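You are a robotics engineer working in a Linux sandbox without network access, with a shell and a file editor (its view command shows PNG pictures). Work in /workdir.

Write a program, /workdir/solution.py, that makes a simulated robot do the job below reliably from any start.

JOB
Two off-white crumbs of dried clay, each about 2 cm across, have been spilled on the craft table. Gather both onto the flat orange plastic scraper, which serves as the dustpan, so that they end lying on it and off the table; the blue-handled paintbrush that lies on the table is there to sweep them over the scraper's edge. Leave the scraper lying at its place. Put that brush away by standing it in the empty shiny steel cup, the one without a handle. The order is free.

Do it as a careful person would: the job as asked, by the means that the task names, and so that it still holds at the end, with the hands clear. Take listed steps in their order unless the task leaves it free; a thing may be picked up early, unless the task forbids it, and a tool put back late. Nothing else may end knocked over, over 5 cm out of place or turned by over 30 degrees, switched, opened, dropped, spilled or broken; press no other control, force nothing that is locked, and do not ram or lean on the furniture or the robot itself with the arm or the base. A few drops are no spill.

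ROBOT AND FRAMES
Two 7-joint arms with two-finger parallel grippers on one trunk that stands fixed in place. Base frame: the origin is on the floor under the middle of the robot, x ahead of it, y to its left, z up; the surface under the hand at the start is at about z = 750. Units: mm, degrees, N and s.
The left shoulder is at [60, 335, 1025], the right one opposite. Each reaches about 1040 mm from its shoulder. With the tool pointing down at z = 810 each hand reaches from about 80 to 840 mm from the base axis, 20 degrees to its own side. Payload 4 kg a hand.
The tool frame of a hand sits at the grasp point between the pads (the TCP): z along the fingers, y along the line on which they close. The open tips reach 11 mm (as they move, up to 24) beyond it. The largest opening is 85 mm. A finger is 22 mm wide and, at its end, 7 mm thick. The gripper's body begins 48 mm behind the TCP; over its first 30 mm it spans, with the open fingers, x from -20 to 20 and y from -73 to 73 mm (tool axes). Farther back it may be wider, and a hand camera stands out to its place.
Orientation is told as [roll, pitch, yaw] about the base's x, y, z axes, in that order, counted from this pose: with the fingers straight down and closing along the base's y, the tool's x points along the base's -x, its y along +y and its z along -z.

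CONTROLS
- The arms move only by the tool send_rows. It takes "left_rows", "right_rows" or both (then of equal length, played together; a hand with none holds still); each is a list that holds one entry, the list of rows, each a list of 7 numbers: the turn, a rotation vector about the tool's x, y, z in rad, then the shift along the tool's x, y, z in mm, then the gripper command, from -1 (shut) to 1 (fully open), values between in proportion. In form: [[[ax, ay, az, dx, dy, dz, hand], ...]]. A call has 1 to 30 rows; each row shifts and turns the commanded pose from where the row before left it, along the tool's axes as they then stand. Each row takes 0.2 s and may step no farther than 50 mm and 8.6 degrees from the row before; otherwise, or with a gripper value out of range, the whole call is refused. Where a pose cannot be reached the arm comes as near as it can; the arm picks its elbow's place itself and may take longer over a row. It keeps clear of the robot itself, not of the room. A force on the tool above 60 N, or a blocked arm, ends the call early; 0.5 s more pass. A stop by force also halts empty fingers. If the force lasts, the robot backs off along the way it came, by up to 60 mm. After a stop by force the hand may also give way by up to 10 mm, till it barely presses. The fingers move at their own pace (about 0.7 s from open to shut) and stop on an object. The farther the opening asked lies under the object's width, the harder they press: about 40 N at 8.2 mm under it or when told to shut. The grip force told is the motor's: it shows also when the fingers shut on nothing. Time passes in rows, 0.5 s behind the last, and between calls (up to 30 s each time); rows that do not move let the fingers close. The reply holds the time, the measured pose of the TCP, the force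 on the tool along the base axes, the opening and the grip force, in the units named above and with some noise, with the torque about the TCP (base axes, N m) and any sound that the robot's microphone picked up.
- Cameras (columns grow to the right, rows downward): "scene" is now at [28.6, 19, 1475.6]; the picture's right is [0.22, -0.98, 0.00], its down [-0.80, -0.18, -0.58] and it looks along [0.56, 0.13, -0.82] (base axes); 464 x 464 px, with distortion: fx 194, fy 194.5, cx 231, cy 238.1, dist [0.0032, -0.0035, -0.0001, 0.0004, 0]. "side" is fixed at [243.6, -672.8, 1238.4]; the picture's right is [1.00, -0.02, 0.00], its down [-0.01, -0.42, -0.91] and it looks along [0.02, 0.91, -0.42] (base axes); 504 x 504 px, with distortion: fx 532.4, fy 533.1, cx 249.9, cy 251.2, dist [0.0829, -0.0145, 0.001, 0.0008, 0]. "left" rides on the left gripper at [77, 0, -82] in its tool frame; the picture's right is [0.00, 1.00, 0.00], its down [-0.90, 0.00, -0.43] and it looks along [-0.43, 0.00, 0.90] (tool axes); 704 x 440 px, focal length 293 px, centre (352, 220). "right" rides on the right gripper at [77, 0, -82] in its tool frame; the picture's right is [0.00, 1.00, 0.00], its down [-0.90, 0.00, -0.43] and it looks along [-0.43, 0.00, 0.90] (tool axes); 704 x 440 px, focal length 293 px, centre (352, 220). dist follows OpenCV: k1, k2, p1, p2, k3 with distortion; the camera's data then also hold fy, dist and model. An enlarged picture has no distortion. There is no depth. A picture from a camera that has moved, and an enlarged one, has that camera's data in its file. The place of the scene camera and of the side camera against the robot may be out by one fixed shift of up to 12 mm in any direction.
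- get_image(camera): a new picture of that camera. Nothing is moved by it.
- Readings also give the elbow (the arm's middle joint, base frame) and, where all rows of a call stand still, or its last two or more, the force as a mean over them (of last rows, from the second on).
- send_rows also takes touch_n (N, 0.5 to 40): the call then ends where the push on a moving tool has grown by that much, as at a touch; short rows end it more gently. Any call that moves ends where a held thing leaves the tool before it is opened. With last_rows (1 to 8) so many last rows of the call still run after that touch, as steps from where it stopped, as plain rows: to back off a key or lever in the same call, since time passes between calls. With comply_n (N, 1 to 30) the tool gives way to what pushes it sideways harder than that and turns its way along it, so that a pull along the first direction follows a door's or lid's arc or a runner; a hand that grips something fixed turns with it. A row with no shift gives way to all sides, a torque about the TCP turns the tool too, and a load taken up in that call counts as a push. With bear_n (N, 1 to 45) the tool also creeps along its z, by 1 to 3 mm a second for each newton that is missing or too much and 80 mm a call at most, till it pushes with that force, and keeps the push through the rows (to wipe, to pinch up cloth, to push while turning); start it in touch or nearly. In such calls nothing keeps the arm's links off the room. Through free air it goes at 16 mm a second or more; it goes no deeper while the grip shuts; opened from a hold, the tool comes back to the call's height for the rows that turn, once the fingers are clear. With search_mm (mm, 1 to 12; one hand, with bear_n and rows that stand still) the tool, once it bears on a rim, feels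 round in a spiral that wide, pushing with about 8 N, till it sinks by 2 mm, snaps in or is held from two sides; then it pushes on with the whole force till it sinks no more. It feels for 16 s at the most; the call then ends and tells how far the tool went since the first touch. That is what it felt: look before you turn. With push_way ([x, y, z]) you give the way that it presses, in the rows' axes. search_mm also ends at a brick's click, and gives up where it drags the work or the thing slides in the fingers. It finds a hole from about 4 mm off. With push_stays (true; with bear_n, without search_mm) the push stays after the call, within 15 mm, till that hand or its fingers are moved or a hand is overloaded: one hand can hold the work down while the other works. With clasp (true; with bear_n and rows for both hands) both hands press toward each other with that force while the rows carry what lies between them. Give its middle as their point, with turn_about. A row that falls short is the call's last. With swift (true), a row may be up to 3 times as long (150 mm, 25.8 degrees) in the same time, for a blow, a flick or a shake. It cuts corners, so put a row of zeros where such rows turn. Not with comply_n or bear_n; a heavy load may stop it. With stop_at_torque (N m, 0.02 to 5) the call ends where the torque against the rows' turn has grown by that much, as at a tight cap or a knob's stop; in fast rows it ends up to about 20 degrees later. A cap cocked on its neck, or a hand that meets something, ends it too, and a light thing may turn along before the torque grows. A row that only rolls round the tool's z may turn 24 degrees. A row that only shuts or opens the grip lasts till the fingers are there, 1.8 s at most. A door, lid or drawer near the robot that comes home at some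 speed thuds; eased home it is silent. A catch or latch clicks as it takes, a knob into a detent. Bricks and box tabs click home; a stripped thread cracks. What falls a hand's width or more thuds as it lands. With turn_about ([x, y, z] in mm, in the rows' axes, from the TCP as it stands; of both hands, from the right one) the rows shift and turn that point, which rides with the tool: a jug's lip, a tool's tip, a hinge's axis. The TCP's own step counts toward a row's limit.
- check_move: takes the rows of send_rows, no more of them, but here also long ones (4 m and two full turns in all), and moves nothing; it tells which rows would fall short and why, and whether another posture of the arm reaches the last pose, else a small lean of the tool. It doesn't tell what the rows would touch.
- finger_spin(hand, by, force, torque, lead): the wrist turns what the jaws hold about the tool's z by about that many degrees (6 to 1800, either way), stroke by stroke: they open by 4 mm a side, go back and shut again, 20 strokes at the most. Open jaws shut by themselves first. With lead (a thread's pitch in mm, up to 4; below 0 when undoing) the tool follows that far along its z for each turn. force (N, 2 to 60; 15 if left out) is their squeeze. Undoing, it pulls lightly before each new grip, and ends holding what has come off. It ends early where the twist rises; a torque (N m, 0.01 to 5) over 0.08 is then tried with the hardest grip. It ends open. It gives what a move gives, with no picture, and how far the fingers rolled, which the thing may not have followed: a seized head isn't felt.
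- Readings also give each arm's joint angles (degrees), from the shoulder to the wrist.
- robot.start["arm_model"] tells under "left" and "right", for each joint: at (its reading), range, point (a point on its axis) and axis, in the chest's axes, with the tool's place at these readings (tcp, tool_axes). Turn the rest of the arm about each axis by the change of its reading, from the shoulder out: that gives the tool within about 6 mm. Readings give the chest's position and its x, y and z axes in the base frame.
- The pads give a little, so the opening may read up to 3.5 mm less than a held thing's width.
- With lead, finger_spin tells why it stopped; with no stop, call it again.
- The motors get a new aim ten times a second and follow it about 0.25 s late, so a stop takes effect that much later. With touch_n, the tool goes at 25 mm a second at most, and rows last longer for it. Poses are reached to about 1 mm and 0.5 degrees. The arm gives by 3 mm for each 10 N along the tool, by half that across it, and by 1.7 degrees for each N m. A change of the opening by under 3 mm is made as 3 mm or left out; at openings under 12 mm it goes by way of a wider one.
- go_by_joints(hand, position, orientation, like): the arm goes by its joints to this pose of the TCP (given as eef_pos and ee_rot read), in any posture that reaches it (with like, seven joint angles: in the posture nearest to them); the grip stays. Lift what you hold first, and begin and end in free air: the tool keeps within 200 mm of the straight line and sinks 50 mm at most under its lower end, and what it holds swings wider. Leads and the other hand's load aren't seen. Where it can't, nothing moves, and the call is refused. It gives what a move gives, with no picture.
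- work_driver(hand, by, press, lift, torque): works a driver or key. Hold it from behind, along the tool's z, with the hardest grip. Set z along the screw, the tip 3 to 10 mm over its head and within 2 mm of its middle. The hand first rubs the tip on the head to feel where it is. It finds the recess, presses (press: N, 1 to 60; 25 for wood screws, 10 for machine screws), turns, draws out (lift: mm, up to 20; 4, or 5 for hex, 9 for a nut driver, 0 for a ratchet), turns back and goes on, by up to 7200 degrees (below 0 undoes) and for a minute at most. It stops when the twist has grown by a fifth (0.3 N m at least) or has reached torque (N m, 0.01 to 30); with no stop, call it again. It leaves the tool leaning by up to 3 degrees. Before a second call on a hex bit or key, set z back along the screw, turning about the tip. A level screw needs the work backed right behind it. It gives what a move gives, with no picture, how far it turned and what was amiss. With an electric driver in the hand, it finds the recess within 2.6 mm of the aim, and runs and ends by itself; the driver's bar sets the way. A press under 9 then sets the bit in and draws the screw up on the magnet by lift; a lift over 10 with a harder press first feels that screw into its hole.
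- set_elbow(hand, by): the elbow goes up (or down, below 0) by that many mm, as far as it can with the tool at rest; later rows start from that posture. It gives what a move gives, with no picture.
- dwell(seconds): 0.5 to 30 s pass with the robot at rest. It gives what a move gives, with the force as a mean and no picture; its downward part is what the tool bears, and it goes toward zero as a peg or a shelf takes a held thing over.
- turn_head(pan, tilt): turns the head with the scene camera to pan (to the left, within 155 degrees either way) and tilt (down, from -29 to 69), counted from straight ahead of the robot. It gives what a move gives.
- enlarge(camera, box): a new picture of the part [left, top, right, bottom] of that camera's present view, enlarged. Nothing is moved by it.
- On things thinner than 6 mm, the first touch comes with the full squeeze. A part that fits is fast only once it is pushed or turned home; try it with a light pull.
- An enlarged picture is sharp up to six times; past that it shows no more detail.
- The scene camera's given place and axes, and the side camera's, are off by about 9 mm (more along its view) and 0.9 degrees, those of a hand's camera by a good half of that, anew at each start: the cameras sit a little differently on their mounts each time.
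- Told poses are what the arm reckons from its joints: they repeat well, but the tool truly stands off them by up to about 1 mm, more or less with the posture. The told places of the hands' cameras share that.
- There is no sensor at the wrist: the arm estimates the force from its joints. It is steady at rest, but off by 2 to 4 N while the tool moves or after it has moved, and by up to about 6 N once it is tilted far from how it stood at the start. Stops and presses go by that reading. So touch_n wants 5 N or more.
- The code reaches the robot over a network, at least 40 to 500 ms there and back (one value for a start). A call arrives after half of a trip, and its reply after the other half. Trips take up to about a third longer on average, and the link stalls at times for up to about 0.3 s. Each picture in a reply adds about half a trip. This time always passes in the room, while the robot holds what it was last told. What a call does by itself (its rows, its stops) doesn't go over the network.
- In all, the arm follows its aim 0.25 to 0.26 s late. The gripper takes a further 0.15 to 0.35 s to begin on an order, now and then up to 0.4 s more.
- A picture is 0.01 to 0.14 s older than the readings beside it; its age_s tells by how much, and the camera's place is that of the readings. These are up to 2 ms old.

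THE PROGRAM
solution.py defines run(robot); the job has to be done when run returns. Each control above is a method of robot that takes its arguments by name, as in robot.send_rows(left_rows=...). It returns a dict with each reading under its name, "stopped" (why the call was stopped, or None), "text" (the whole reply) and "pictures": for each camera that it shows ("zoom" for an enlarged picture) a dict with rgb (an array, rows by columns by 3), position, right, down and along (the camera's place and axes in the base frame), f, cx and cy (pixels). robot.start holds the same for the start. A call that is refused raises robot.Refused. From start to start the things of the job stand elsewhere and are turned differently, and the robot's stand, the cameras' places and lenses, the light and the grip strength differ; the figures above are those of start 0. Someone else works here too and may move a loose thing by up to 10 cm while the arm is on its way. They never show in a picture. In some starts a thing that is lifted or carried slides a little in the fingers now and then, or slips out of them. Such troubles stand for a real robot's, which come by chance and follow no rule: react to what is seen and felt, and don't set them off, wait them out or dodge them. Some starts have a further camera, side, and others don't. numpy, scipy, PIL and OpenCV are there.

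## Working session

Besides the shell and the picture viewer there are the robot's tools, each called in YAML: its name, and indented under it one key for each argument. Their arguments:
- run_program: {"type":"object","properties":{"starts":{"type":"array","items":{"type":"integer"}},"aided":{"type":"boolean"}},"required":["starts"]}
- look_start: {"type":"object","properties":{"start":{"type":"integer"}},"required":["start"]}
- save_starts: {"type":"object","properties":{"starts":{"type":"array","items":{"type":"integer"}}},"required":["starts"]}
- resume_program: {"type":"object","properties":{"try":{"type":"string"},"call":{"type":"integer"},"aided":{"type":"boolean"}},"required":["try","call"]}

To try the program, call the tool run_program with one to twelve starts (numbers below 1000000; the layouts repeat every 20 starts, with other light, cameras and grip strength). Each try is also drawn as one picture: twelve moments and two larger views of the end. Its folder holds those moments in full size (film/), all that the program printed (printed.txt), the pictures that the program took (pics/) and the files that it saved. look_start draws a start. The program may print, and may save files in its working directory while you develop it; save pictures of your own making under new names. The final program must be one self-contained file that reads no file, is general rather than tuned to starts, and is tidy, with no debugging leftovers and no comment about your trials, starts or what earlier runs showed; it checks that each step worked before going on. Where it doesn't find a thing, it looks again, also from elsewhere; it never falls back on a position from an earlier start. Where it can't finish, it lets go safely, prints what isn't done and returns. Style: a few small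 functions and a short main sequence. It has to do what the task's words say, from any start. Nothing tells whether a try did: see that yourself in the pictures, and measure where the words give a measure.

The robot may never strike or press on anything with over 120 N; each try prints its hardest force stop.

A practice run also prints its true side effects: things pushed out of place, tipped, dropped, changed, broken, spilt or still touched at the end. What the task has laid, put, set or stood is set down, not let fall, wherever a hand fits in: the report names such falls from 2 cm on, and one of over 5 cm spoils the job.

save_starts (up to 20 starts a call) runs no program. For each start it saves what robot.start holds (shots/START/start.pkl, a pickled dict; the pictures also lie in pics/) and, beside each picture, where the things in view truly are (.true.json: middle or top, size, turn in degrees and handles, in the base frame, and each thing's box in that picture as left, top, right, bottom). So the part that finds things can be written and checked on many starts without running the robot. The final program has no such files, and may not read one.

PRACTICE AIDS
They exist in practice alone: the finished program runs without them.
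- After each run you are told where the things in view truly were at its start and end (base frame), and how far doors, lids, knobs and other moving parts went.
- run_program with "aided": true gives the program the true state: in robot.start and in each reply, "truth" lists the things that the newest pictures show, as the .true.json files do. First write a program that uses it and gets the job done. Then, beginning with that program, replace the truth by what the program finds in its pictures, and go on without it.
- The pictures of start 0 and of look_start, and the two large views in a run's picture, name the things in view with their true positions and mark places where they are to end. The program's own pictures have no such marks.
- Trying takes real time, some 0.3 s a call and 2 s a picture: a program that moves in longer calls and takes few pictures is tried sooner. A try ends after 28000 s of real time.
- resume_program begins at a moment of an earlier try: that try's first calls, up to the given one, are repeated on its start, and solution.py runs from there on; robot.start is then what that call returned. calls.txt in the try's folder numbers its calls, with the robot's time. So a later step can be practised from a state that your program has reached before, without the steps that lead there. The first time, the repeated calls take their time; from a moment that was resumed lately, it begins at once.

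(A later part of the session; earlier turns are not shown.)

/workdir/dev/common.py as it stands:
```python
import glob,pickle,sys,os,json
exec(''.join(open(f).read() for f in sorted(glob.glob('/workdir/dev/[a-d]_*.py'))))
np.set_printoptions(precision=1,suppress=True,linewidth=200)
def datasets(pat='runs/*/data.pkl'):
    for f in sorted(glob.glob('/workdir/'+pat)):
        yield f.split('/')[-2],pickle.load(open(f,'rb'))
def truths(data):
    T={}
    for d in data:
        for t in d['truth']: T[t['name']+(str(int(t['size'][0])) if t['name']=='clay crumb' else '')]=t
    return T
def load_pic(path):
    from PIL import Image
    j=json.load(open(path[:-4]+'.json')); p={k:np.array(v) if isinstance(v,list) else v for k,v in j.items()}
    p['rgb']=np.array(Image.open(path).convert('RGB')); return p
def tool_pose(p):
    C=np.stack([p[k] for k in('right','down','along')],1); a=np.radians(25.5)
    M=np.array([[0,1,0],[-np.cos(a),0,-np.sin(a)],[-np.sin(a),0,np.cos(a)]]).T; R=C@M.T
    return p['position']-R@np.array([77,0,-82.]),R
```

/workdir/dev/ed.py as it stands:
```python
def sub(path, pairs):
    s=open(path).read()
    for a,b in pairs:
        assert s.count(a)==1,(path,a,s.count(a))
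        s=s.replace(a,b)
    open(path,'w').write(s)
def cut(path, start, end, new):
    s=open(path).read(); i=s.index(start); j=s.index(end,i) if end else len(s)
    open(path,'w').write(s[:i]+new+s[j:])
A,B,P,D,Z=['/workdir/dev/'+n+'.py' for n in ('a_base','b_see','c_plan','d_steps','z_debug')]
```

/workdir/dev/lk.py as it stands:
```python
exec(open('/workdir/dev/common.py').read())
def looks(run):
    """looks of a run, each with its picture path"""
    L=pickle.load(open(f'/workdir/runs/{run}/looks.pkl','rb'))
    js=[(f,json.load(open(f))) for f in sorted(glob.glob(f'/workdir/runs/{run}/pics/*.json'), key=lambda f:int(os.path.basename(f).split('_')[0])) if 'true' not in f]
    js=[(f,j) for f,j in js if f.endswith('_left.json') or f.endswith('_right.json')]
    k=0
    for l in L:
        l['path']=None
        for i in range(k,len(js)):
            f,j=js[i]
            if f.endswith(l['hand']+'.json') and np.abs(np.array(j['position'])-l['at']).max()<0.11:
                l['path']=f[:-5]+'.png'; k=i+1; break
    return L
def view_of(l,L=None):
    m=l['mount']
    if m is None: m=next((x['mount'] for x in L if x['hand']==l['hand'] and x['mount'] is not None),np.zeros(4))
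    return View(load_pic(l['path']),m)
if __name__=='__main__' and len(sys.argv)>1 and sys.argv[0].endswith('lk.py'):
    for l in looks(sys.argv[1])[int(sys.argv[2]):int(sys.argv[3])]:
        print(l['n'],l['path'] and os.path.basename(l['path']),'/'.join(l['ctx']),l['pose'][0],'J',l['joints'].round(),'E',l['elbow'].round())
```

run_program:
  starts: [101,102,103,104,105,106,107,108,109,115,116,118]
  aided: true

```text
start 101: the program ran to its end; ended at 348 s after 226 calls; force stops 0; side effects: none; picture: runs/023_start101/film.png
truly, at the start (base frame, mm): blue paintbrush middle [482.0, -93.0, 754.0], turned 81.0 degrees; clay crumb middle [327.0, 33.0, 757.0], turned -106.0 degrees; orange plastic scraper middle [318.0, -196.0, 751.0], turned 87.0 degrees; clay crumb middle [376.0, -63.0, 756.0], turned 173.0 degrees; steel tool cup middle [509.0, 185.0, 795.0], turned 128.0 degrees; clay berry pot middle [663.0, -328.0, 775.0], turned 170.0 degrees; clay pebble pot middle [669.0, -384.0, 775.0], turned 130.0 degrees; checked drying tray middle [660.0, -340.0, 754.0], turned 90.0 degrees; clay flower pot middle [675.0, -440.0, 775.0], turned 90.0 degrees; patterned mug middle [570.0, 364.0, 797.0], turned 150.0 degrees; unpainted puppy figurine middle [638.0, -550.0, 776.0], turned 100.0 degrees; peach clay ball middle [662.0, 211.0, 765.0]; black saucepan middle [805.0, -121.0, 817.0], turned -36.0 degrees; small wire coil middle [664.0, 208.0, 755.0], turned 90.0 degrees
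truly, at the end (base frame, mm): blue paintbrush middle [496.0, 202.0, 825.0], turned 122.0 degrees; clay crumb middle [313.0, -231.0, 759.0], turned 139.0 degrees; orange plastic scraper middle [319.0, -198.0, 751.0], turned 87.0 degrees; clay crumb middle [319.0, -206.0, 759.0], turned 174.0 degrees; steel tool cup middle [509.0, 185.0, 795.0], turned 128.0 degrees; pink needle tool middle [350.0, 549.0, 753.0], turned 90.0 degrees; clear clay press plate middle [568.0, 525.0, 767.0], turned 98.0 degrees; grey work tile middle [600.0, -700.0, 753.0], turned 85.0 degrees; unpainted puppy figurine middle [638.0, -550.0, 776.0], turned 100.0 degrees; white paint tube middle [590.0, 798.0, 751.0], turned 85.0 degrees; white paint cap middle [590.0, 847.0, 757.0], turned 85.0 degrees; sky blue paint tube middle [629.0, 798.0, 751.0], turned 85.0 degrees; patterned mug middle [570.0, 364.0, 797.0], turned 150.0 degrees; sky blue paint cap middle [629.0, 847.0, 757.0], turned 85.0 degrees; thick wire coil middle [692.0, 582.0, 755.0], turned 90.0 degrees
truly, parts that move: long-nose pliers handle turns from 0 (shut) to 14 (open) degrees: -0 at the start, -0 to -0 on the way, -0 at the end

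start 102: the program ran to its end; ended at 518 s after 171 calls; force stops 0; side effects: none; picture: runs/023_start102/film.png
truly, at the start (base frame, mm): blue paintbrush middle [576.0, 43.0, 754.0], turned 101.0 degrees; clay crumb middle [309.0, 91.0, 757.0], turned 108.0 degrees; orange plastic scraper middle [380.0, -281.0, 751.0], turned -41.0 degrees; clay crumb middle [351.0, 143.0, 756.0], turned -150.0 degrees; steel tool cup middle [505.0, 199.0, 795.0], turned -3.0 degrees; patterned mug middle [570.0, 464.0, 797.0], turned 150.0 degrees
truly, at the end (base frame, mm): blue paintbrush middle [576.0, 43.0, 754.0], turned 101.0 degrees; clay crumb middle [309.0, 91.0, 757.0], turned 108.0 degrees; orange plastic scraper middle [380.0, -281.0, 751.0], turned -41.0 degrees; clay crumb middle [351.0, 143.0, 756.0], turned -150.0 degrees; steel tool cup middle [505.0, 199.0, 795.0], turned -3.0 degrees; pink needle tool middle [350.0, 649.0, 753.0], turned 90.0 degrees; clear clay press plate middle [568.0, 625.0, 767.0], turned 98.0 degrees; grey work tile middle [600.0, -600.0, 753.0], turned 85.0 degrees; patterned mug middle [570.0, 464.0, 797.0], turned 150.0 degrees; unpainted puppy figurine middle [638.0, -450.0, 776.0], turned 100.0 degrees; thick wire coil middle [692.0, 682.0, 755.0], turned 90.0 degrees
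truly, parts that move: long-nose pliers handle turns from 0 (shut) to 14 (open) degrees: -0 at the start, -0 to -0 on the way, -0 at the end
Not done: sweeping the crumbs onto the scraper, since no hand can take the brush where it lies.
Not done: standing the brush in the cup, since no hand can take the brush where it lies.

start 103: the program ran to its end; ended at 437 s after 288 calls; force stops 0; side effects: none; picture: runs/023_start103/film.png
truly, at the start (base frame, mm): blue paintbrush middle [361.0, 157.0, 754.0], turned 102.0 degrees; clay crumb middle [402.0, -7.0, 757.0], turned -130.0 degrees; orange plastic scraper middle [351.0, -318.0, 751.0], turned 134.0 degrees; clay crumb middle [523.0, -52.0, 756.0], turned 60.0 degrees; steel tool cup middle [462.0, 167.0, 795.0], turned -9.0 degrees; clay berry pot middle [613.0, -328.0, 775.0], turned 170.0 degrees; black saucepan middle [755.0, -121.0, 817.0], turned -36.0 degrees; checked drying tray middle [610.0, -340.0, 754.0], turned 90.0 degrees; white tile middle [688.0, -78.0, 755.0], turned 93.0 degrees; peach clay ball middle [612.0, 211.0, 765.0]; clay pebble pot middle [619.0, -384.0, 775.0], turned 130.0 degrees; crumpled tissue middle [632.0, 76.0, 760.0]; small wire coil middle [614.0, 208.0, 755.0], turned 90.0 degrees; patterned mug middle [520.0, 364.0, 797.0], turned 150.0 degrees; white clay disc middle [648.0, 133.0, 754.0]; red clay punch middle [627.0, 266.0, 763.0], turned 90.0 degrees
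truly, at the end (base frame, mm): blue paintbrush middle [452.0, 185.0, 825.0], turned 119.0 degrees; clay crumb middle [371.0, -345.0, 759.0], turned -171.0 degrees; orange plastic scraper middle [352.0, -318.0, 751.0], turned 134.0 degrees; clay crumb middle [359.0, -324.0, 758.0], turned 8.0 degrees; steel tool cup middle [462.0, 167.0, 795.0], turned -9.0 degrees; pink needle tool middle [300.0, 549.0, 753.0], turned 90.0 degrees; clear clay press plate middle [518.0, 525.0, 767.0], turned 98.0 degrees; grey work tile middle [550.0, -700.0, 753.0], turned 85.0 degrees; unpainted puppy figurine middle [588.0, -550.0, 776.0], turned 100.0 degrees; white paint tube middle [540.0, 798.0, 751.0], turned 85.0 degrees; sky blue paint tube middle [579.0, 798.0, 751.0], turned 85.0 degrees; thick wire coil middle [642.0, 582.0, 755.0], turned 90.0 degrees; patterned mug middle [520.0, 364.0, 797.0], turned 150.0 degrees; cobalt paint tube middle [617.0, 798.0, 751.0], turned 85.0 degrees; clay flower pot middle [625.0, -440.0, 775.0], turned 90.0 degrees; lemon paint tube middle [540.0, 921.0, 751.0], turned 85.0 degrees
truly, parts that move: long-nose pliers handle turns from 0 (shut) to 14 (open) degrees: -0 at the start, -0 to -0 on the way, -0 at the end

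start 104: the program ran to its end; ended at 437 s after 265 calls; force stops 0; side effects: none; picture: runs/023_start104/film.png
truly, at the start (base frame, mm): blue paintbrush middle [577.0, 6.0, 754.0], turned 70.0 degrees; clay crumb middle [314.0, 57.0, 757.0], turned 78.0 degrees; orange plastic scraper middle [436.0, -269.0, 751.0], turned 164.0 degrees; clay crumb middle [423.0, -140.0, 756.0], turned -125.0 degrees; steel tool cup middle [494.0, 225.0, 795.0], turned 20.0 degrees; crumpled tissue middle [682.0, 176.0, 760.0]; clay berry pot middle [663.0, -228.0, 775.0], turned 170.0 degrees; peach clay ball middle [662.0, 311.0, 765.0]; white clay disc middle [698.0, 233.0, 754.0]
truly, at the end (base frame, mm): blue paintbrush middle [478.0, 255.0, 837.0], turned 121.0 degrees; clay crumb middle [457.0, -271.0, 761.0], turned 61.0 degrees; orange plastic scraper middle [435.0, -271.0, 751.0], turned 164.0 degrees; clay crumb middle [439.0, -271.0, 758.0], turned -64.0 degrees; steel tool cup middle [493.0, 227.0, 795.0], turned 20.0 degrees; pink needle tool middle [350.0, 649.0, 753.0], turned 90.0 degrees; clear clay press plate middle [568.0, 625.0, 767.0], turned 98.0 degrees; grey work tile middle [600.0, -600.0, 753.0], turned 85.0 degrees; patterned mug middle [570.0, 464.0, 797.0], turned 150.0 degrees; unpainted puppy figurine middle [638.0, -450.0, 776.0], turned 100.0 degrees; thick wire coil middle [692.0, 682.0, 755.0], turned 90.0 degrees; sealed white clay pack middle [681.0, 520.0, 757.0]
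truly, parts that move: long-nose pliers handle turns from 0 (shut) to 14 (open) degrees: -0 at the start, -0 to -0 on the way, -0 at the end

start 105: the program ran to its end; ended at 337 s after 282 calls; force stops 0; side effects: blue brush is still touched; picture: runs/023_start105/film.png
truly, at the start (base frame, mm): blue paintbrush middle [279.0, 219.0, 754.0], turned 120.0 degrees; clay crumb middle [392.0, 72.0, 757.0], turned -134.0 degrees; orange plastic scraper middle [344.0, -42.0, 751.0], turned 161.0 degrees; clay crumb middle [297.0, -143.0, 756.0], turned -104.0 degrees; steel tool cup middle [415.0, 193.0, 795.0], turned 90.0 degrees; clay berry pot middle [613.0, -228.0, 775.0], turned 170.0 degrees; checked drying tray middle [610.0, -240.0, 754.0], turned 90.0 degrees; clay pebble pot middle [619.0, -284.0, 775.0], turned 130.0 degrees; black saucepan middle [755.0, -21.0, 817.0], turned -36.0 degrees; clay flower pot middle [625.0, -340.0, 775.0], turned 90.0 degrees; white tile middle [688.0, 22.0, 755.0], turned 93.0 degrees
truly, at the end (base frame, mm): blue paintbrush middle [400.0, 208.0, 994.0], turned 136.0 degrees; clay crumb middle [378.0, -56.0, 759.0], turned -66.0 degrees; orange plastic scraper middle [344.0, -43.0, 751.0], turned 161.0 degrees; clay crumb middle [352.0, -45.0, 759.0], turned -120.0 degrees; steel tool cup middle [415.0, 193.0, 795.0], turned 90.0 degrees; patterned mug middle [520.0, 463.0, 797.0], turned 150.0 degrees; peach clay ball middle [612.0, 310.0, 765.0]; crumpled tissue middle [632.0, 176.0, 760.0]; yellow clay punch middle [623.0, 378.0, 763.0], turned 90.0 degrees; red clay punch middle [628.0, 366.0, 763.0], turned 90.0 degrees; small wire coil middle [614.0, 308.0, 755.0], turned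 90.0 degrees; small clear box middle [625.0, 372.0, 759.0], turned 125.0 degrees; white clay disc middle [648.0, 233.0, 754.0]; clear clay press plate middle [518.0, 625.0, 767.0], turned 98.0 degrees; pink needle tool middle [300.0, 649.0, 753.0], turned 90.0 degrees; sealed white clay pack middle [632.0, 519.0, 757.0]
truly, parts that move: long-nose pliers handle turns from 0 (shut) to 14 (open) degrees: -0 at the start, -0 to -0 on the way, -0 at the end
Not done: standing the brush in the cup, since the right arm cannot get to a pose.
Not done: taking the hands away, since the right arm cannot get to a pose.

start 106: the program ran to its end; ended at 483 s after 303 calls; force stops 0; side effects: none; picture: runs/023_start106/film.png
truly, at the start (base frame, mm): blue paintbrush middle [366.0, 219.0, 754.0], turned 97.0 degrees; clay crumb middle [238.0, 39.0, 757.0], turned 176.0 degrees; orange plastic scraper middle [278.0, -201.0, 751.0], turned -18.0 degrees; clay crumb middle [268.0, 128.0, 756.0], turned 148.0 degrees; steel tool cup middle [475.0, 248.0, 795.0], turned 131.0 degrees; patterned mug middle [520.0, 414.0, 797.0], turned 150.0 degrees; peach clay ball middle [612.0, 261.0, 765.0]; yellow clay punch middle [622.0, 328.0, 763.0], turned 90.0 degrees; red clay punch middle [627.0, 316.0, 763.0], turned 90.0 degrees; small clear box middle [625.0, 322.0, 759.0], turned 125.0 degrees; small wire coil middle [614.0, 258.0, 755.0], turned 90.0 degrees; long-nose pliers handle middle [674.0, 344.0, 755.0], turned to -0.0 degrees (shut 0.0, open 14.0); white clay disc middle [648.0, 183.0, 754.0]; long-nose pliers middle [658.0, 380.0, 755.0], turned 2.0 degrees; sealed white clay pack middle [631.0, 470.0, 757.0]; short pink modelling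 tool middle [694.0, 262.0, 754.0], turned 96.0 degrees
truly, at the end (base frame, mm): blue paintbrush middle [479.0, 268.0, 825.0], turned 79.0 degrees; clay crumb middle [282.0, -202.0, 759.0], turned -125.0 degrees; orange plastic scraper middle [282.0, -203.0, 751.0], turned -18.0 degrees; clay crumb middle [252.0, -190.0, 758.0], turned -4.0 degrees; steel tool cup middle [475.0, 248.0, 795.0], turned 131.0 degrees; pink needle tool middle [300.0, 599.0, 753.0], turned 90.0 degrees; clear clay press plate middle [518.0, 575.0, 767.0], turned 98.0 degrees; grey work tile middle [550.0, -650.0, 753.0], turned 85.0 degrees; unpainted puppy figurine middle [588.0, -500.0, 776.0], turned 100.0 degrees; patterned mug middle [520.0, 414.0, 797.0], turned 150.0 degrees; white paint tube middle [540.0, 848.0, 751.0], turned 85.0 degrees; thick wire coil middle [642.0, 632.0, 755.0], turned 90.0 degrees; sky blue paint tube middle [579.0, 848.0, 751.0], turned 85.0 degrees; sealed white clay pack middle [631.0, 470.0, 757.0]; cobalt paint tube middle [617.0, 848.0, 751.0], turned 85.0 degrees
truly, parts that move: long-nose pliers handle turns from 0 (shut) to 14 (open) degrees: -0 at the start, -0 to -0 on the way, -0 at the end

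start 107: the program ran to its end; ended at 347 s after 186 calls; force stops 0; side effects: none; picture: runs/023_start107/film.png
truly, at the start (base frame, mm): blue paintbrush middle [599.0, -56.0, 754.0], turned 59.0 degrees; clay crumb middle [385.0, -56.0, 757.0], turned -112.0 degrees; orange plastic scraper middle [591.0, -246.0, 751.0], turned -78.0 degrees; clay crumb middle [346.0, 53.0, 756.0], turned -60.0 degrees; steel tool cup middle [555.0, 167.0, 795.0], turned 133.0 degrees; crumpled tissue middle [732.0, 126.0, 760.0]; peach clay ball middle [712.0, 260.0, 765.0]; patterned mug middle [620.0, 413.0, 797.0], turned 150.0 degrees; small wire coil middle [714.0, 258.0, 755.0], turned 90.0 degrees; white clay disc middle [748.0, 183.0, 754.0]
truly, at the end (base frame, mm): blue paintbrush middle [551.0, 146.0, 825.0], turned -99.0 degrees; clay crumb middle [591.0, -239.0, 759.0], turned 143.0 degrees; orange plastic scraper middle [590.0, -246.0, 751.0], turned -78.0 degrees; clay crumb middle [576.0, -218.0, 758.0], turned 135.0 degrees; steel tool cup middle [555.0, 167.0, 795.0], turned 133.0 degrees; pink needle tool middle [400.0, 599.0, 753.0], turned 90.0 degrees; clear clay press plate middle [618.0, 575.0, 767.0], turned 98.0 degrees; grey work tile middle [650.0, -650.0, 753.0], turned 85.0 degrees; patterned mug middle [620.0, 413.0, 797.0], turned 150.0 degrees; unpainted puppy figurine middle [688.0, -500.0, 776.0], turned 100.0 degrees
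truly, parts that move: long-nose pliers handle turns from 0 (shut) to 14 (open) degrees: -0 at the start, -0 to -0 on the way, -0 at the end; spray button slides from 0 (shut) to 4 (open) mm: -0 at the start, -0 to -0 on the way, -0 at the end

start 108: the program ran to its end; ended at 279 s after 161 calls; force stops 0; side effects: none; picture: runs/023_start108/film.png
truly, at the start (base frame, mm): blue paintbrush middle [450.0, -129.0, 754.0], turned -103.0 degrees; clay crumb middle [298.0, -102.0, 757.0], turned -81.0 degrees; orange plastic scraper middle [310.0, 32.0, 751.0], turned 56.0 degrees; clay crumb middle [277.0, -56.0, 756.0], turned -54.0 degrees; steel tool cup middle [507.0, 177.0, 795.0], turned 26.0 degrees; clay berry pot middle [663.0, -228.0, 775.0], turned 170.0 degrees; clay pebble pot middle [669.0, -284.0, 775.0], turned 130.0 degrees; checked drying tray middle [660.0, -240.0, 754.0], turned 90.0 degrees; clay flower pot middle [675.0, -340.0, 775.0], turned 90.0 degrees; crumpled tissue middle [682.0, 176.0, 760.0]
truly, at the end (base frame, mm): blue paintbrush middle [497.0, 195.0, 825.0], turned 122.0 degrees; clay crumb middle [303.0, 5.0, 759.0], turned -47.0 degrees; orange plastic scraper middle [313.0, 36.0, 751.0], turned 55.0 degrees; clay crumb middle [313.0, 33.0, 758.0], turned -65.0 degrees; steel tool cup middle [507.0, 177.0, 795.0], turned 26.0 degrees; pink needle tool middle [350.0, 649.0, 753.0], turned 90.0 degrees; clear clay press plate middle [568.0, 625.0, 767.0], turned 98.0 degrees; grey work tile middle [600.0, -600.0, 753.0], turned 85.0 degrees; patterned mug middle [570.0, 464.0, 797.0], turned 150.0 degrees; unpainted puppy figurine middle [638.0, -450.0, 776.0], turned 100.0 degrees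; thick wire coil middle [692.0, 682.0, 755.0], turned 90.0 degrees; sealed white clay pack middle [681.0, 520.0, 757.0]

start 109: the program ran to its end; ended at 293 s after 186 calls; force stops 0; side effects: none; picture: runs/023_start109/film.png
truly, at the start (base frame, mm): blue paintbrush middle [501.0, 82.0, 754.0], turned 118.0 degrees; clay crumb middle [559.0, -24.0, 757.0], turned 49.0 degrees; orange plastic scraper middle [344.0, 122.0, 751.0], turned 137.0 degrees; clay crumb middle [493.0, -54.0, 756.0], turned 172.0 degrees; steel tool cup middle [529.0, 253.0, 795.0], turned -117.0 degrees; patterned mug middle [570.0, 464.0, 797.0], turned 150.0 degrees; peach clay ball middle [662.0, 311.0, 765.0]; small wire coil middle [664.0, 308.0, 755.0], turned 90.0 degrees; yellow clay punch middle [672.0, 378.0, 763.0], turned 90.0 degrees; red clay punch middle [677.0, 367.0, 763.0], turned 90.0 degrees; small clear box middle [675.0, 372.0, 759.0], turned 125.0 degrees; white clay disc middle [698.0, 233.0, 754.0]; crumpled tissue middle [682.0, 176.0, 760.0]; long-nose pliers handle middle [724.0, 394.0, 755.0], turned to -0.0 degrees (shut 0.0, open 14.0); short pink modelling tool middle [744.0, 312.0, 754.0], turned 96.0 degrees; long-nose pliers middle [708.0, 430.0, 755.0], turned 2.0 degrees
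truly, at the end (base frame, mm): blue paintbrush middle [535.0, 273.0, 825.0], turned 76.0 degrees; clay crumb middle [362.0, 107.0, 759.0], turned 33.0 degrees; orange plastic scraper middle [342.0, 124.0, 751.0], turned 137.0 degrees; clay crumb middle [346.0, 118.0, 758.0], turned -89.0 degrees; steel tool cup middle [529.0, 253.0, 795.0], turned -117.0 degrees; pink needle tool middle [350.0, 649.0, 753.0], turned 90.0 degrees; clear clay press plate middle [568.0, 625.0, 767.0], turned 98.0 degrees; grey work tile middle [600.0, -600.0, 753.0], turned 85.0 degrees; patterned mug middle [570.0, 464.0, 797.0], turned 150.0 degrees; unpainted puppy figurine middle [638.0, -450.0, 776.0], turned 100.0 degrees; thick wire coil middle [692.0, 682.0, 755.0], turned 90.0 degrees; sealed white clay pack middle [681.0, 520.0, 757.0]
truly, parts that move: long-nose pliers handle turns from 0 (shut) to 14 (open) degrees: -0 at the start, -0 to -0 on the way, -0 at the end; spray button slides from 0 (shut) to 4 (open) mm: -0 at the start, -0 to -0 on the way, -0 at the end

start 115: the program ran to its end; ended at 928 s after 491 calls; force stops 0; side effects: none; picture: runs/023_start115/film.png
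truly, at the start (base frame, mm): blue paintbrush middle [567.0, 30.0, 754.0], turned 114.0 degrees; clay crumb middle [359.0, -43.0, 757.0], turned -152.0 degrees; orange plastic scraper middle [507.0, -402.0, 751.0], turned -70.0 degrees; clay crumb middle [328.0, -296.0, 756.0], turned 84.0 degrees; steel tool cup middle [570.0, 180.0, 795.0], turned 90.0 degrees; crumpled tissue middle [682.0, 126.0, 760.0]; clay berry pot middle [663.0, -278.0, 775.0], turned 170.0 degrees; black saucepan middle [805.0, -71.0, 817.0], turned -36.0 degrees; clay pebble pot middle [669.0, -334.0, 775.0], turned 130.0 degrees; white clay disc middle [698.0, 183.0, 754.0]; checked drying tray middle [660.0, -290.0, 754.0], turned 90.0 degrees; white tile middle [738.0, -28.0, 755.0], turned 93.0 degrees; peach clay ball middle [662.0, 261.0, 765.0]; clay flower pot middle [675.0, -390.0, 775.0], turned 90.0 degrees; small wire coil middle [664.0, 258.0, 755.0], turned 90.0 degrees; spray button middle [849.0, 209.0, 849.0], slid to -0.0 (shut 0.0, open 4.0)
truly, at the end (base frame, mm): blue paintbrush middle [579.0, 199.0, 825.0], turned 64.0 degrees; clay crumb middle [470.0, -399.0, 757.0], turned 156.0 degrees; orange plastic scraper middle [508.0, -403.0, 751.0], turned -70.0 degrees; clay crumb middle [504.0, -396.0, 758.0], turned 80.0 degrees; steel tool cup middle [570.0, 180.0, 795.0], turned 90.0 degrees; pink needle tool middle [350.0, 599.0, 753.0], turned 90.0 degrees; clear clay press plate middle [568.0, 575.0, 767.0], turned 98.0 degrees; grey work tile middle [600.0, -650.0, 753.0], turned 85.0 degrees; patterned mug middle [570.0, 414.0, 797.0], turned 150.0 degrees; unpainted puppy figurine middle [638.0, -500.0, 776.0], turned 100.0 degrees; thick wire coil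 middle [692.0, 632.0, 755.0], turned 90.0 degrees
truly, parts that move: spray button slides from 0 (shut) to 4 (open) mm: -0 at the start, -0 to -0 on the way, -0 at the end; long-nose pliers handle turns from 0 (shut) to 14 (open) degrees: -0 at the start, -0 to -0 on the way, -0 at the end; round-nose pliers handle turns from 0 (shut) to 17 (open) degrees: -0 at the start, -0 to -0 on the way, -0 at the end
Not done: sweeping the crumbs onto the scraper, since the left arm cannot get to a pose.

start 116: the program ran to its end; ended at 615 s after 230 calls; force stops 0; side effects: none; picture: runs/023_start116/film.png
truly, at the start (base frame, mm): blue paintbrush middle [390.0, 1.0, 754.0], turned 105.0 degrees; clay crumb middle [553.0, -270.0, 757.0], turned -112.0 degrees; orange plastic scraper middle [559.0, -65.0, 751.0], turned 171.0 degrees; clay crumb middle [250.0, -142.0, 756.0], turned -167.0 degrees; steel tool cup middle [485.0, 56.0, 795.0], turned 56.0 degrees; clay berry pot middle [663.0, -328.0, 775.0], turned 170.0 degrees; clay pebble pot middle [669.0, -384.0, 775.0], turned 130.0 degrees; checked drying tray middle [660.0, -340.0, 754.0], turned 90.0 degrees; clay flower pot middle [675.0, -440.0, 775.0], turned 90.0 degrees
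truly, at the end (base frame, mm): blue paintbrush middle [475.0, 75.0, 825.0], turned 119.0 degrees; clay crumb middle [553.0, -270.0, 757.0], turned -112.0 degrees; orange plastic scraper middle [559.0, -65.0, 751.0], turned 171.0 degrees; clay crumb middle [250.0, -142.0, 756.0], turned -167.0 degrees; steel tool cup middle [485.0, 56.0, 795.0], turned 56.0 degrees; pink needle tool middle [350.0, 549.0, 753.0], turned 90.0 degrees; clear clay press plate middle [568.0, 525.0, 767.0], turned 98.0 degrees; grey work tile middle [600.0, -700.0, 753.0], turned 85.0 degrees; unpainted puppy figurine middle [638.0, -550.0, 776.0], turned 100.0 degrees; white paint tube middle [590.0, 798.0, 751.0], turned 85.0 degrees; sky blue paint tube middle [629.0, 798.0, 751.0], turned 85.0 degrees; patterned mug middle [570.0, 364.0, 797.0], turned 150.0 degrees; thick wire coil middle [692.0, 582.0, 755.0], turned 90.0 degrees
truly, parts that move: long-nose pliers handle turns from 0 (shut) to 14 (open) degrees: -0 at the start, -0 to -0 on the way, -0 at the end
Not done: sweeping the crumbs onto the scraper, since there is no clear way from a crumb to the scraper.

start 118: the program ran to its end; ended at 694 s after 484 calls; force stops 0; side effects: none; picture: runs/023_start118/film.png
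truly, at the start (base frame, mm): blue paintbrush middle [357.0, 92.0, 754.0], turned -163.0 degrees; clay crumb middle [620.0, -108.0, 757.0], turned 5.0 degrees; orange plastic scraper middle [387.0, -203.0, 751.0], turned 162.0 degrees; clay crumb middle [540.0, -106.0, 756.0], turned -59.0 degrees; steel tool cup middle [578.0, 94.0, 795.0], turned -171.0 degrees; crumpled tissue middle [732.0, 126.0, 760.0]; peach clay ball middle [712.0, 261.0, 765.0]; small wire coil middle [714.0, 258.0, 755.0], turned 90.0 degrees; white clay disc middle [748.0, 183.0, 754.0]; patterned mug middle [620.0, 414.0, 797.0], turned 150.0 degrees
truly, at the end (base frame, mm): blue paintbrush middle [552.0, -31.0, 754.0], turned -30.0 degrees; clay crumb middle [420.0, -216.0, 759.0], turned -131.0 degrees; orange plastic scraper middle [388.0, -204.0, 751.0], turned 163.0 degrees; clay crumb middle [394.0, -204.0, 758.0], turned -134.0 degrees; steel tool cup middle [578.0, 94.0, 795.0], turned -171.0 degrees; pink needle tool middle [400.0, 599.0, 753.0], turned 90.0 degrees; clear clay press plate middle [618.0, 575.0, 767.0], turned 98.0 degrees; grey work tile middle [650.0, -650.0, 753.0], turned 85.0 degrees; patterned mug middle [620.0, 414.0, 797.0], turned 150.0 degrees; unpainted puppy figurine middle [688.0, -500.0, 776.0], turned 100.0 degrees
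truly, parts that move: long-nose pliers handle turns from 0 (shut) to 14 (open) degrees: -0 at the start, -0 to -0 on the way, -0 at the end
Not done: standing the brush in the cup, since it took too many tries.
```

```bash
cd /workdir; head -3 runs/023_start102/log.txt | cut -c1-150; echo == 105; tail -32 runs/023_start105/log.txt | cut -c1-170 | head -24; echo == 118; grep -n "" runs/023_start118/log.txt | tail -62 | head -22 | cut -c1-150
```

```text
 40 #13 survey  (-256,300) (-255,232) | T (-249,234) (-252,301) S380,-281,-41
 74 #26 survey  (-253,231) (-258,298) | T (-249,234) (-252,301) S380,-281,-41
116 #39 survey  (-258,298) (-254,230) | T (-249,234) (-252,301) S380,-281,-41
== 105
317 #235 clear_hands !! the right arm cannot get to a pose
317 #235    REFUSED go_by_joints it found no way there; nothing moved
317 #236    CHK right hand : row 5, 6, 7, 8, 9, 10, 11, 12, 13, 14, 15, 16, 17, 18 (row 5: joint 5, 6 at its end ; short by 39.0 mm and 12.0 degrees
317 #237    CHK right hand : row 5, 6, 7, 8, 9, 10, 11, 12, 13, 14, 15, 16, 17, 18 (row 5: joint 5, 6 at its end ; short by 39.0 mm and 12.0 degrees
317 #238    CHK right hand : row 5, 6, 7, 8, 9, 10, 11, 12, 13, 14, 15, 16, 17, 18, 19, 20 (row 5: joint 5, 6 at its end ; short by 30.0 mm and 8.0 
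321 #239    REFUSED go_by_joints it found no way there; nothing moved
321 #240    CHK right hand : row 5, 6, 7, 8, 9, 10, 11, 12, 13, 14, 15, 16, 17, 18 (row 5: joint 5, 6 at its end ; short by 37.0 mm and 14.0 degrees
321 #241    CHK right hand : row 5, 6, 7, 8, 9, 10, 11, 12, 13, 14, 15, 16, 17, 18 (row 5: joint 5, 6 at its end ; short by 37.0 mm and 14.0 degrees
321 #242    CHK right hand : row 5, 6, 7, 8, 9, 10, 11, 12, 13, 14, 15, 16, 17, 18, 19 (row 5: joint 5, 6 at its end ; short by 31.0 mm and 10.0 deg
324 #243    REFUSED go_by_joints it found no way there; nothing moved
324 #244    CHK right hand : row 4, 5, 6, 7, 8, 9, 10, 11, 12, 13, 14, 15, 16, 17, 18 (row 4: joint 5, 6 at its end ; short by 7.0 mm and 2.0 degree
324 #245    CHK right hand : row 4, 5, 6, 7, 8, 9, 10, 11, 12, 13, 14, 15, 16, 17, 18 (row 4: joint 5, 6 at its end ; short by 7.0 mm and 2.0 degree
324 #246    CHK right hand : row 5, 6, 7, 8, 9, 10, 11, 12, 13, 14, 15, 16, 17, 18, 19 (row 5: joint 5, 6 at its end ; short by 32.0 mm and 11.0 deg
327 #247    REFUSED go_by_joints it found no way there; nothing moved
327 #248    CHK right hand : row 5, 6, 7, 8, 9, 10, 11, 12, 13, 14, 15, 16, 17, 18 (row 5: joint 5, 6 at its end ; short by 37.0 mm and 14.0 degrees
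327 #249    CHK right hand : row 5, 6, 7, 8, 9, 10, 11, 12, 13, 14, 15, 16, 17, 18 (row 5: joint 5, 6 at its end ; short by 37.0 mm and 14.0 degrees
327 #250    CHK right hand : row 5, 6, 7, 8, 9, 10, 11, 12, 13, 14, 15, 16, 17, 18, 19 (row 5: joint 5, 6 at its end ; short by 30.0 mm and 10.0 deg
327 #250 survey !! the right arm cannot get to a pose
330 #251    REFUSED go_by_joints it found no way there; nothing moved
330 #252    CHK right hand : row 5, 6, 7, 8, 9, 10, 11, 12, 13, 14, 15, 16, 17, 18 (row 5: joint 5, 6 at its end ; short by 37.0 mm and 14.0 degrees
330 #253    CHK right hand : row 5, 6, 7, 8, 9, 10, 11, 12, 13, 14, 15, 16, 17, 18 (row 5: joint 5, 6 at its end ; short by 37.0 mm and 14.0 degrees
330 #254    CHK right hand : row 5, 6, 7, 8, 9, 10, 11, 12, 13, 14, 15, 16, 17, 18, 19 (row 5: joint 5, 6 at its end ; short by 31.0 mm and 10.0 deg
334 #255    REFUSED go_by_joints it found no way there; nothing moved
334 #256    CHK right hand : row 4, 5, 6, 7, 8, 9, 10, 11, 12, 13, 14, 15, 16, 17, 18 (row 4: joint 5, 6 at its end ; short by 7.0 mm and 2.0 degree
== 118
1: 40 #13 survey  (-146,-160) (-69,-138) | T (-144,-162) (-67,-140) S387,-203,162
2: 75 #28 pick_up r G63/0   m15,175
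3: 94 #39 sweep r 540,-105>488,-183 s1 r0  (-146,-160) (-48,-47) m15,175 | T (-144,-162) (-46,-50) S387,-203,162
4:103 #47 sweep r 491,-185>452,-222 s1 r0  (-147,-161) (-20,-3) m15,175 | T (-144,-162) (-18,-5) S387,-203,162
5:143 #66 sweep_over_edge c72 r 451,-219>415,-211 s-1 r0  (-144,-163) (13,5) | T (-144,-162) (12,4 t144) S387,-203,162
6:154 #73 lay_down r  
7:170 #87 pick_up r G63/0   m15,175
8:177 #90 sweep r 419,-220>392,-206 s1 r0  (-145,-158) (13,3) m15,175 | T (-144,-162) (12,4 t144) S387,-203,162
9:185 #98 sweep r 421,-215>393,-203 s1 r0  (-141,-160) (43,-2) m15,175 | T (-144,-162) (42,-1 t144) S387,-203,162
10:203 #109 sweep r 618,-108>530,-180 s1 r30  (-79,-64) (43,-2) m15,175 | T (-80,-66) (42,-1 t144) S387,-203,162
11:214 #117 sweep r 529,-180>455,-223 s1 r0  (-25,0) (46,-2) m15,175 | T (-23,-2) (42,-1 t144) S387,-203,162
12:248 #135 sweep_over_edge c70 r 455,-224>415,-211 s1 r0  (15,0) (43,-1) | T (14,2 t145) (43,-2 t144) S388,-204,163
13:252 #138 look_for r [0, 1]  (14,1) (44,-1) | T (14,2 t145) (43,-2 t144) S388,-204,163
14:263 #145 lay_down r  
15:279 #159 pick_up r G63/0   m13,175
16:287 #166 stand_brush r False 
17:302 #176 lay_down r  
18:322 #193 pick_up r G63/0   m14,175
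19:328 #200 stand_brush r False 
20:343 #210 lay_down r  
21:366 #227 pick_up r G63/0   m15,175
22:373 #234 stand_brush r False 
```

```bash
cd /workdir; cut -c1-175 runs/023_start115/log.txt | grep -v "lay_down\|pick_up" | head -75
```

```text
 38 #13 survey  (-342,-16) (-113,-132) | T (-339,-16) (-112,-132) S507,-402,-70
 87 #40 sweep l 327,-296>372,-288 s-1 r0  (-342,-16) (-109,-89) m15,175 | T (-339,-16) (-107,-89) S507,-402,-70
 91 #43 sweep l 369,-285>482,-337 s-1 r30  (-342,-16) (-110,-94) m15,175 | T (-339,-16) (-107,-89) S507,-402,-70
100 #51 sweep l 364,-286>444,-324 s-1 r30  (-340,-20) (-50,-37) m15,175 | T (-339,-16) (-50,-32) S507,-402,-70
107 #59 sweep l 437,-321>481,-336 s-1 r30  (-341,-15) (-26,-4) m15,175 | T (-339,-16) (-25,-2) S507,-402,-70
118 #65 look_for l [1]  (-340,-18) (-24,-1) m15,175 | T (-339,-16) (-25,-2) S507,-402,-70
148 #82 sweep_over_edge c141 l 475,-334>493,-373 s1 r-35  (-343,-17) (15,-2) m15,175 | T (-340,-16) (14,-2) S507,-403,-70
156 #90 sweep l 492,-374>502,-398 s1 r-30  (-341,-19) (40,-1) m15,175 | T (-340,-16) (40,-1) S507,-403,-70
168 #98 sweep l 359,-41>408,-144 s1 r0  (-228,-6) (40,-1) m15,175 | T (-229,-5) (40,-1) S507,-403,-70
181 #106 sweep l 408,-144>480,-216 s-1 r0  (-140,39) (40,-1) m15,175 | T (-139,41) (40,-1) S507,-403,-70
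194 #114 sweep l 480,-211>482,-336 s1 r-30  (-23,3) (38,-1) m15,175 | T (-22,1) (40,-1) S507,-403,-70
200 #120 look_for l [0]  (-22,2) (41,-1) m15,175 | T (-22,1) (40,-1) S507,-403,-70
232 #137 sweep_over_edge c147 l 484,-335>494,-374 s1 r-35  (26,-32) (37,-1) | T (32,-34) (41,-1) S508,-403,-70
265 #162    CHK left hand : row 11 (row 11: joint 4 at its end ; short by 9.0 mm and 1.0 degrees; no clear posture reaches the last pose from here; 
265 #163    CHK left hand : row 16 (row 16: joint 4 at its end ; short by 11.0 mm and 0.0 degrees; no clear posture reaches the last pose from here;
265 #164    CHK left hand : row 18 (row 18: joint 4 at its end ; short by 12.0 mm and 0.0 degrees; no clear posture reaches the last pose from here;
265 #165    CHK left hand : row 12 (row 12: joint 4 at its end ; short by 12.0 mm and 0.0 degrees; no clear posture reaches the last pose from here;
265 #165 look_for l [0] !! the left arm cannot get to a pose
265 #165 sweep l 468,-395>408,-324 s-1 r-30 tip !! the left arm cannot get to a pose
281 #172    CHK left hand : row 11 (row 11: joint 4 at its end ; short by 10.0 mm and 1.0 degrees; no clear posture reaches the last pose from here;
281 #173    CHK left hand : row 16 (row 16: joint 4 at its end ; short by 13.0 mm and 0.0 degrees; no clear posture reaches the last pose from here;
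281 #174    CHK left hand : row 18 (row 18: joint 4 at its end ; short by 15.0 mm and 0.0 degrees; no clear posture reaches the last pose from here;
281 #175    CHK left hand : row 12 (row 12: joint 4 at its end ; short by 12.0 mm and 0.0 degrees; no clear posture reaches the last pose from here;
281 #175 look_for l [0] !! the left arm cannot get to a pose
281 #175 sweep l 468,-395>408,-324 s-1 r-30 tip !! the left arm cannot get to a pose
298 #182    CHK left hand : row 11 (row 11: joint 4 at its end ; short by 9.0 mm and 1.0 degrees; no clear posture reaches the last pose from here; 
298 #183    CHK left hand : row 16 (row 16: joint 4 at its end ; short by 11.0 mm and 0.0 degrees; no clear posture reaches the last pose from here;
298 #184    CHK left hand : row 18 (row 18: joint 4 at its end ; short by 12.0 mm and 0.0 degrees; no clear posture reaches the last pose from here;
298 #185    CHK left hand : row 12 (row 12: joint 4 at its end ; short by 12.0 mm and 0.0 degrees; no clear posture reaches the last pose from here;
298 #185 look_for l [0] !! the left arm cannot get to a pose
298 #185 sweep l 468,-395>408,-324 s-1 r-30 tip !! the left arm cannot get to a pose
314 #192    CHK left hand : row 11 (row 11: joint 4 at its end ; short by 10.0 mm and 1.0 degrees; no clear posture reaches the last pose from here;
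314 #193    CHK left hand : row 16 (row 16: joint 4 at its end ; short by 11.0 mm and 0.0 degrees; no clear posture reaches the last pose from here;
314 #194    CHK left hand : row 18 (row 18: joint 4 at its end ; short by 12.0 mm and 0.0 degrees; no clear posture reaches the last pose from here;
314 #195    CHK left hand : row 12 (row 12: joint 4 at its end ; short by 12.0 mm and 0.0 degrees; no clear posture reaches the last pose from here;
314 #195 look_for l [0] !! the left arm cannot get to a pose
314 #195 sweep l 468,-395>408,-324 s-1 r-30 tip !! the left arm cannot get to a pose
331 #202    CHK left hand : row 11 (row 11: joint 4 at its end ; short by 9.0 mm and 1.0 degrees; no clear posture reaches the last pose from here; 
331 #203    CHK left hand : row 16 (row 16: joint 4 at its end ; short by 11.0 mm and 0.0 degrees; no clear posture reaches the last pose from here;
331 #204    CHK left hand : row 18 (row 18: joint 4 at its end ; short by 12.0 mm and 0.0 degrees; no clear posture reaches the last pose from here;
331 #205    CHK left hand : row 12 (row 12: joint 4 at its end ; short by 12.0 mm and 0.0 degrees; no clear posture reaches the last pose from here;
331 #205 look_for l [0] !! the left arm cannot get to a pose
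331 #205 sweep l 468,-395>408,-324 s-1 r-30 tip !! the left arm cannot get to a pose
347 #212    CHK left hand : row 11 (row 11: joint 4 at its end ; short by 9.0 mm and 1.0 degrees; no clear posture reaches the last pose from here; 
347 #213    CHK left hand : row 16 (row 16: joint 4 at its end ; short by 11.0 mm and 0.0 degrees; no clear posture reaches the last pose from here;
347 #214    CHK left hand : row 18 (row 18: joint 4 at its end ; short by 12.0 mm and 0.0 degrees; no clear posture reaches the last pose from here;
347 #215    CHK left hand : row 12 (row 12: joint 4 at its end ; short by 12.0 mm and 0.0 degrees; no clear posture reaches the last pose from here;
347 #215 look_for l [0] !! the left arm cannot get to a pose
347 #215 sweep l 468,-395>444,-360 s-1 r-30 tip !! the left arm cannot get to a pose
363 #222    CHK left hand : row 11 (row 11: joint 4 at its end ; short by 10.0 mm and 1.0 degrees; no clear posture reaches the last pose from here;
363 #223    CHK left hand : row 16 (row 16: joint 4 at its end ; short by 13.0 mm and 0.0 degrees; no clear posture reaches the last pose from here;
363 #224    CHK left hand : row 18 (row 18: joint 4 at its end ; short by 12.0 mm and 0.0 degrees; no clear posture reaches the last pose from here;
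363 #225    CHK left hand : row 12 (row 12: joint 4 at its end ; short by 12.0 mm and 0.0 degrees; no clear posture reaches the last pose from here;
363 #225 look_for l [0] !! the left arm cannot get to a pose
363 #225 sweep l 468,-395>408,-324 s-1 r-30 tip !! the left arm cannot get to a pose
380 #232    CHK left hand : row 11 (row 11: joint 4 at its end ; short by 10.0 mm and 1.0 degrees; no clear posture reaches the last pose from here;
380 #233    CHK left hand : row 16 (row 16: joint 4 at its end ; short by 13.0 mm and 0.0 degrees; no clear posture reaches the last pose from here;
380 #234    CHK left hand : row 18 (row 18: joint 4 at its end ; short by 12.0 mm and 0.0 degrees; no clear posture reaches the last pose from here;
380 #235    CHK left hand : row 12 (row 12: joint 4 at its end ; short by 12.0 mm and 0.0 degrees; no clear posture reaches the last pose from here;
380 #235 look_for l [0] !! the left arm cannot get to a pose
380 #235 sweep l 468,-395>408,-324 s-1 r-30 tip !! the left arm cannot get to a pose
397 #242    CHK left hand : row 11 (row 11: joint 4 at its end ; short by 10.0 mm and 1.0 degrees; no clear posture reaches the last pose from here;
397 #243    CHK left hand : row 16 (row 16: joint 4 at its end ; short by 11.0 mm and 0.0 degrees; no clear posture reaches the last pose from here;
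397 #244    CHK left hand : row 18 (row 18: joint 4 at its end ; short by 12.0 mm and 0.0 degrees; no clear posture reaches the last pose from here;
397 #245    CHK left hand : row 12 (row 12: joint 4 at its end ; short by 12.0 mm and 0.0 degrees; no clear posture reaches the last pose from here;
397 #245 look_for l [0] !! the left arm cannot get to a pose
397 #245 sweep l 468,-395>408,-324 s-1 r-30 tip !! the left arm cannot get to a pose
413 #250 sweep l 468,-395>408,-324 s-1 r-30 tip !! the left arm was stopped: it fell short
416 #251    REFUSED go_by_joints it found no way there; nothing moved
492 #280    CHK left hand : row 11 (row 11: joint 4 at its end ; short by 32.0 mm and 0.0 degrees; no clear posture reaches the last pose from here;
492 #281    CHK left hand : row 12 (row 12: joint 4 at its end ; short by 30.0 mm and 0.0 degrees; no clear posture reaches the last pose from here;
492 #282    CHK left hand : row 13 (row 13: joint 4 at its end ; short by 40.0 mm and 0.0 degrees; no clear posture reaches the last pose from here;
492 #282 look_for l [0] !! the left arm cannot get to a pose
492 #282 survey !! the left arm cannot get to a pose
528 #297    CHK left hand : row 11 (row 11: joint 4 at its end ; short by 30.0 mm and 0.0 degrees; no clear posture reaches the last pose from here;
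```

```bash
cd /workdir; grep -v CHK runs/023_start105/log.txt | cut -c1-150 | sed -n '10,22p'; python dev/lk.py 023_start105 0 200 | tail -6 | cut -c1-160; grep -m3 -A0 CHK runs/023_start105/log.txt | cut -c1-220;  python dev/lk.py 023_start118 0 200 | grep stand_b | head -3 | cut -c1-160; python dev/lk.py 023_start115 0 200 | awk '$1>=58 && $1<=66 || $1>=116 && $1<=162' | cut -c1-130
```

```text
167 #101 sweep r 374,-58>348,-44 s-1 r0  (39,-125) (42,-1) m14,175 | T (41,-124) (39,-1 t128) S344,-43,161
182 #112 sweep r 391,73>428,0 s1 r0  (-15,-65) (42,-1) m14,175 | T (-14,-66) (39,-1 t128) S344,-43,161
196 #123 look_for r [0]  (-24,-1) (42,0) m14,175 | T (-25,-2) (39,-1 t128) S344,-43,161
196 #123 sweep r 424,-1>411,-64 s-1 r0  (-24,-1) (42,0) m14,175 | T (-25,-2) (39,-1 t128) S344,-43,161
236 #143 sweep_over_edge c63 r 414,-61>375,-49 s1 r0  (13,-1) (39,-2) | T (12,1 t144) (40,-1 t128) S344,-43,161
239 #146 look_for r [0, 1]  (12,2) (43,-1) | T (12,1 t144) (40,-1 t128) S344,-43,161
249 #153 lay_down r  
264 #167 pick_up r G63/0   m15,175
274 #174 stand_brush r False 
274 #178 find_cup r !! the right arm cannot get to a pose
274 #178 lay_down r !! the right arm cannot get to a pose
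274 #178 put_away !! the right arm cannot get to a pose
277 #179    REFUSED go_by_joints it found no way there; nothing moved
146 173_right.png look_for [409.4   3.8 859.8] J [  57.   42.   13.   83.    2.   67. -138.] E [ 23. -22.  -1.]
157 185_right.png put_away/pick_up [448.2 -24.3 885.1] J [  43.   34.    8.   91.   -6.   56. -123.] E [ 10. -15.  -2.]
160 189_right.png put_away/pick_up [448.  -23.4 828.9] J [  43.   39.    8.   94.   -7.   48. -122.] E [ 11. -17.  -2.]
167 196_right.png put_away/pick_up [448.3 -23.8 801.2] J [  43.   42.    8.   96.   -8.   43. -121.] E [ 11. -18.  -1.]
170 200_right.png put_away/find_cup [351.2 179.1 940.1] J [  69.   44.    2.   62.   14.   76. -101.] E [-1. -0. -5.]
174 204_right.png put_away/stand_brush [408.  199.5 978.2] J [ 28.  61.  -5.  58. 118. -91. -59.] E [-10.  15.  -2.]
274 #175    CHK right hand : row 4, 5, 6, 7, 8, 9, 10, 11, 12, 13 (row 4: joint 5, 6 at its end ; short by 48.0 mm and 19.0 degrees; another posture
274 #176    CHK right hand : row 4, 5, 6, 7, 8, 9, 10, 11, 12, 13 (row 4: joint 5, 6 at its end ; short by 48.0 mm and 19.0 degrees; another posture
274 #177    CHK right hand : row 4, 5, 6, 7, 8, 9, 10, 11, 12, 13 (row 4: joint 5, 6 at its end ; short by 48.0 mm and 19.0 degrees; another posture
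166 197_right.png put_away/stand_brush [585.5  91.4 977.8] J [ 88.  70.  64.  64.  14.  60. -94.] E [137. -77.  80.]
200 233_right.png put_away/stand_brush [585.7  91.4 978.7] J [ 88.  70.  62.  64.  16.  60. -95.] E [134. -76.  75.]
234 270_right.png put_away/stand_brush [585.6  90.5 979.1] J [ 88.  69.  61.  64.  18.  61. -96.] E [132. -74.  71.]
59 073_left.png sweep [ 449.8 -286.3  802.6] J [ 64.  62. -11.  58.  47.  54.  16.] E [-33.  -9.  -2.]
62 077_left.png sweep_over_edge [ 422.6 -307.8  801.4] J [ 48.  55. -14.  81.  -7.  11. -74.] E [-43. -25.   2.]
65 080_left.png sweep_over_edge/look_for [ 454.1 -271.4  860.5] J [ 56.  57. -10.  52.  18.  60. -38.] E [-25. -12.  -4.]
117 140_left.png sweep_over_edge [ 436.4 -300.2  801.2] J [ 40.  58. -22.  77.  -7.  18. -58.] E [-61. -44.  10.]
120 144_left.png sweep_over_edge/look_for [ 464.  -271.4  859.8] J [ 55.  58. -12.  50.  20.  61. -38.] E [-27. -13.  -3.]
126 151_left.png sweep_over_edge [ 435.8 -300.6  799.7] J [ 40.  58. -23.  77.  -6.  18. -59.] E [-62. -46.  11.]
137 163_left.png sweep_over_edge [ 436.7 -298.2  800.9] J [ 39.  58. -23.  77.  -7.  18. -58.] E [-63. -47.  12.]
148 176_left.png pick_up [ 392.2 -217.9  885.5] J [  64.   53.   14.   53.  -11.   75. -113.] E [21. 15. -4.]
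151 179_left.png pick_up [ 391.1 -219.7  829.6] J [  64.   56.   13.   56.  -12.   68. -112.] E [23. 17. -3.]
158 187_left.png pick_up [ 391.4 -220.5  800.4] J [  64.   58.   13.   58.  -12.   65. -112.] E [24. 17. -3.]
161 190_left.png sweep [ 429.  -424.   805.2] J [  68.   67.   10.   44.  -11.   38. -102.] E [14. 10. -7.]
```

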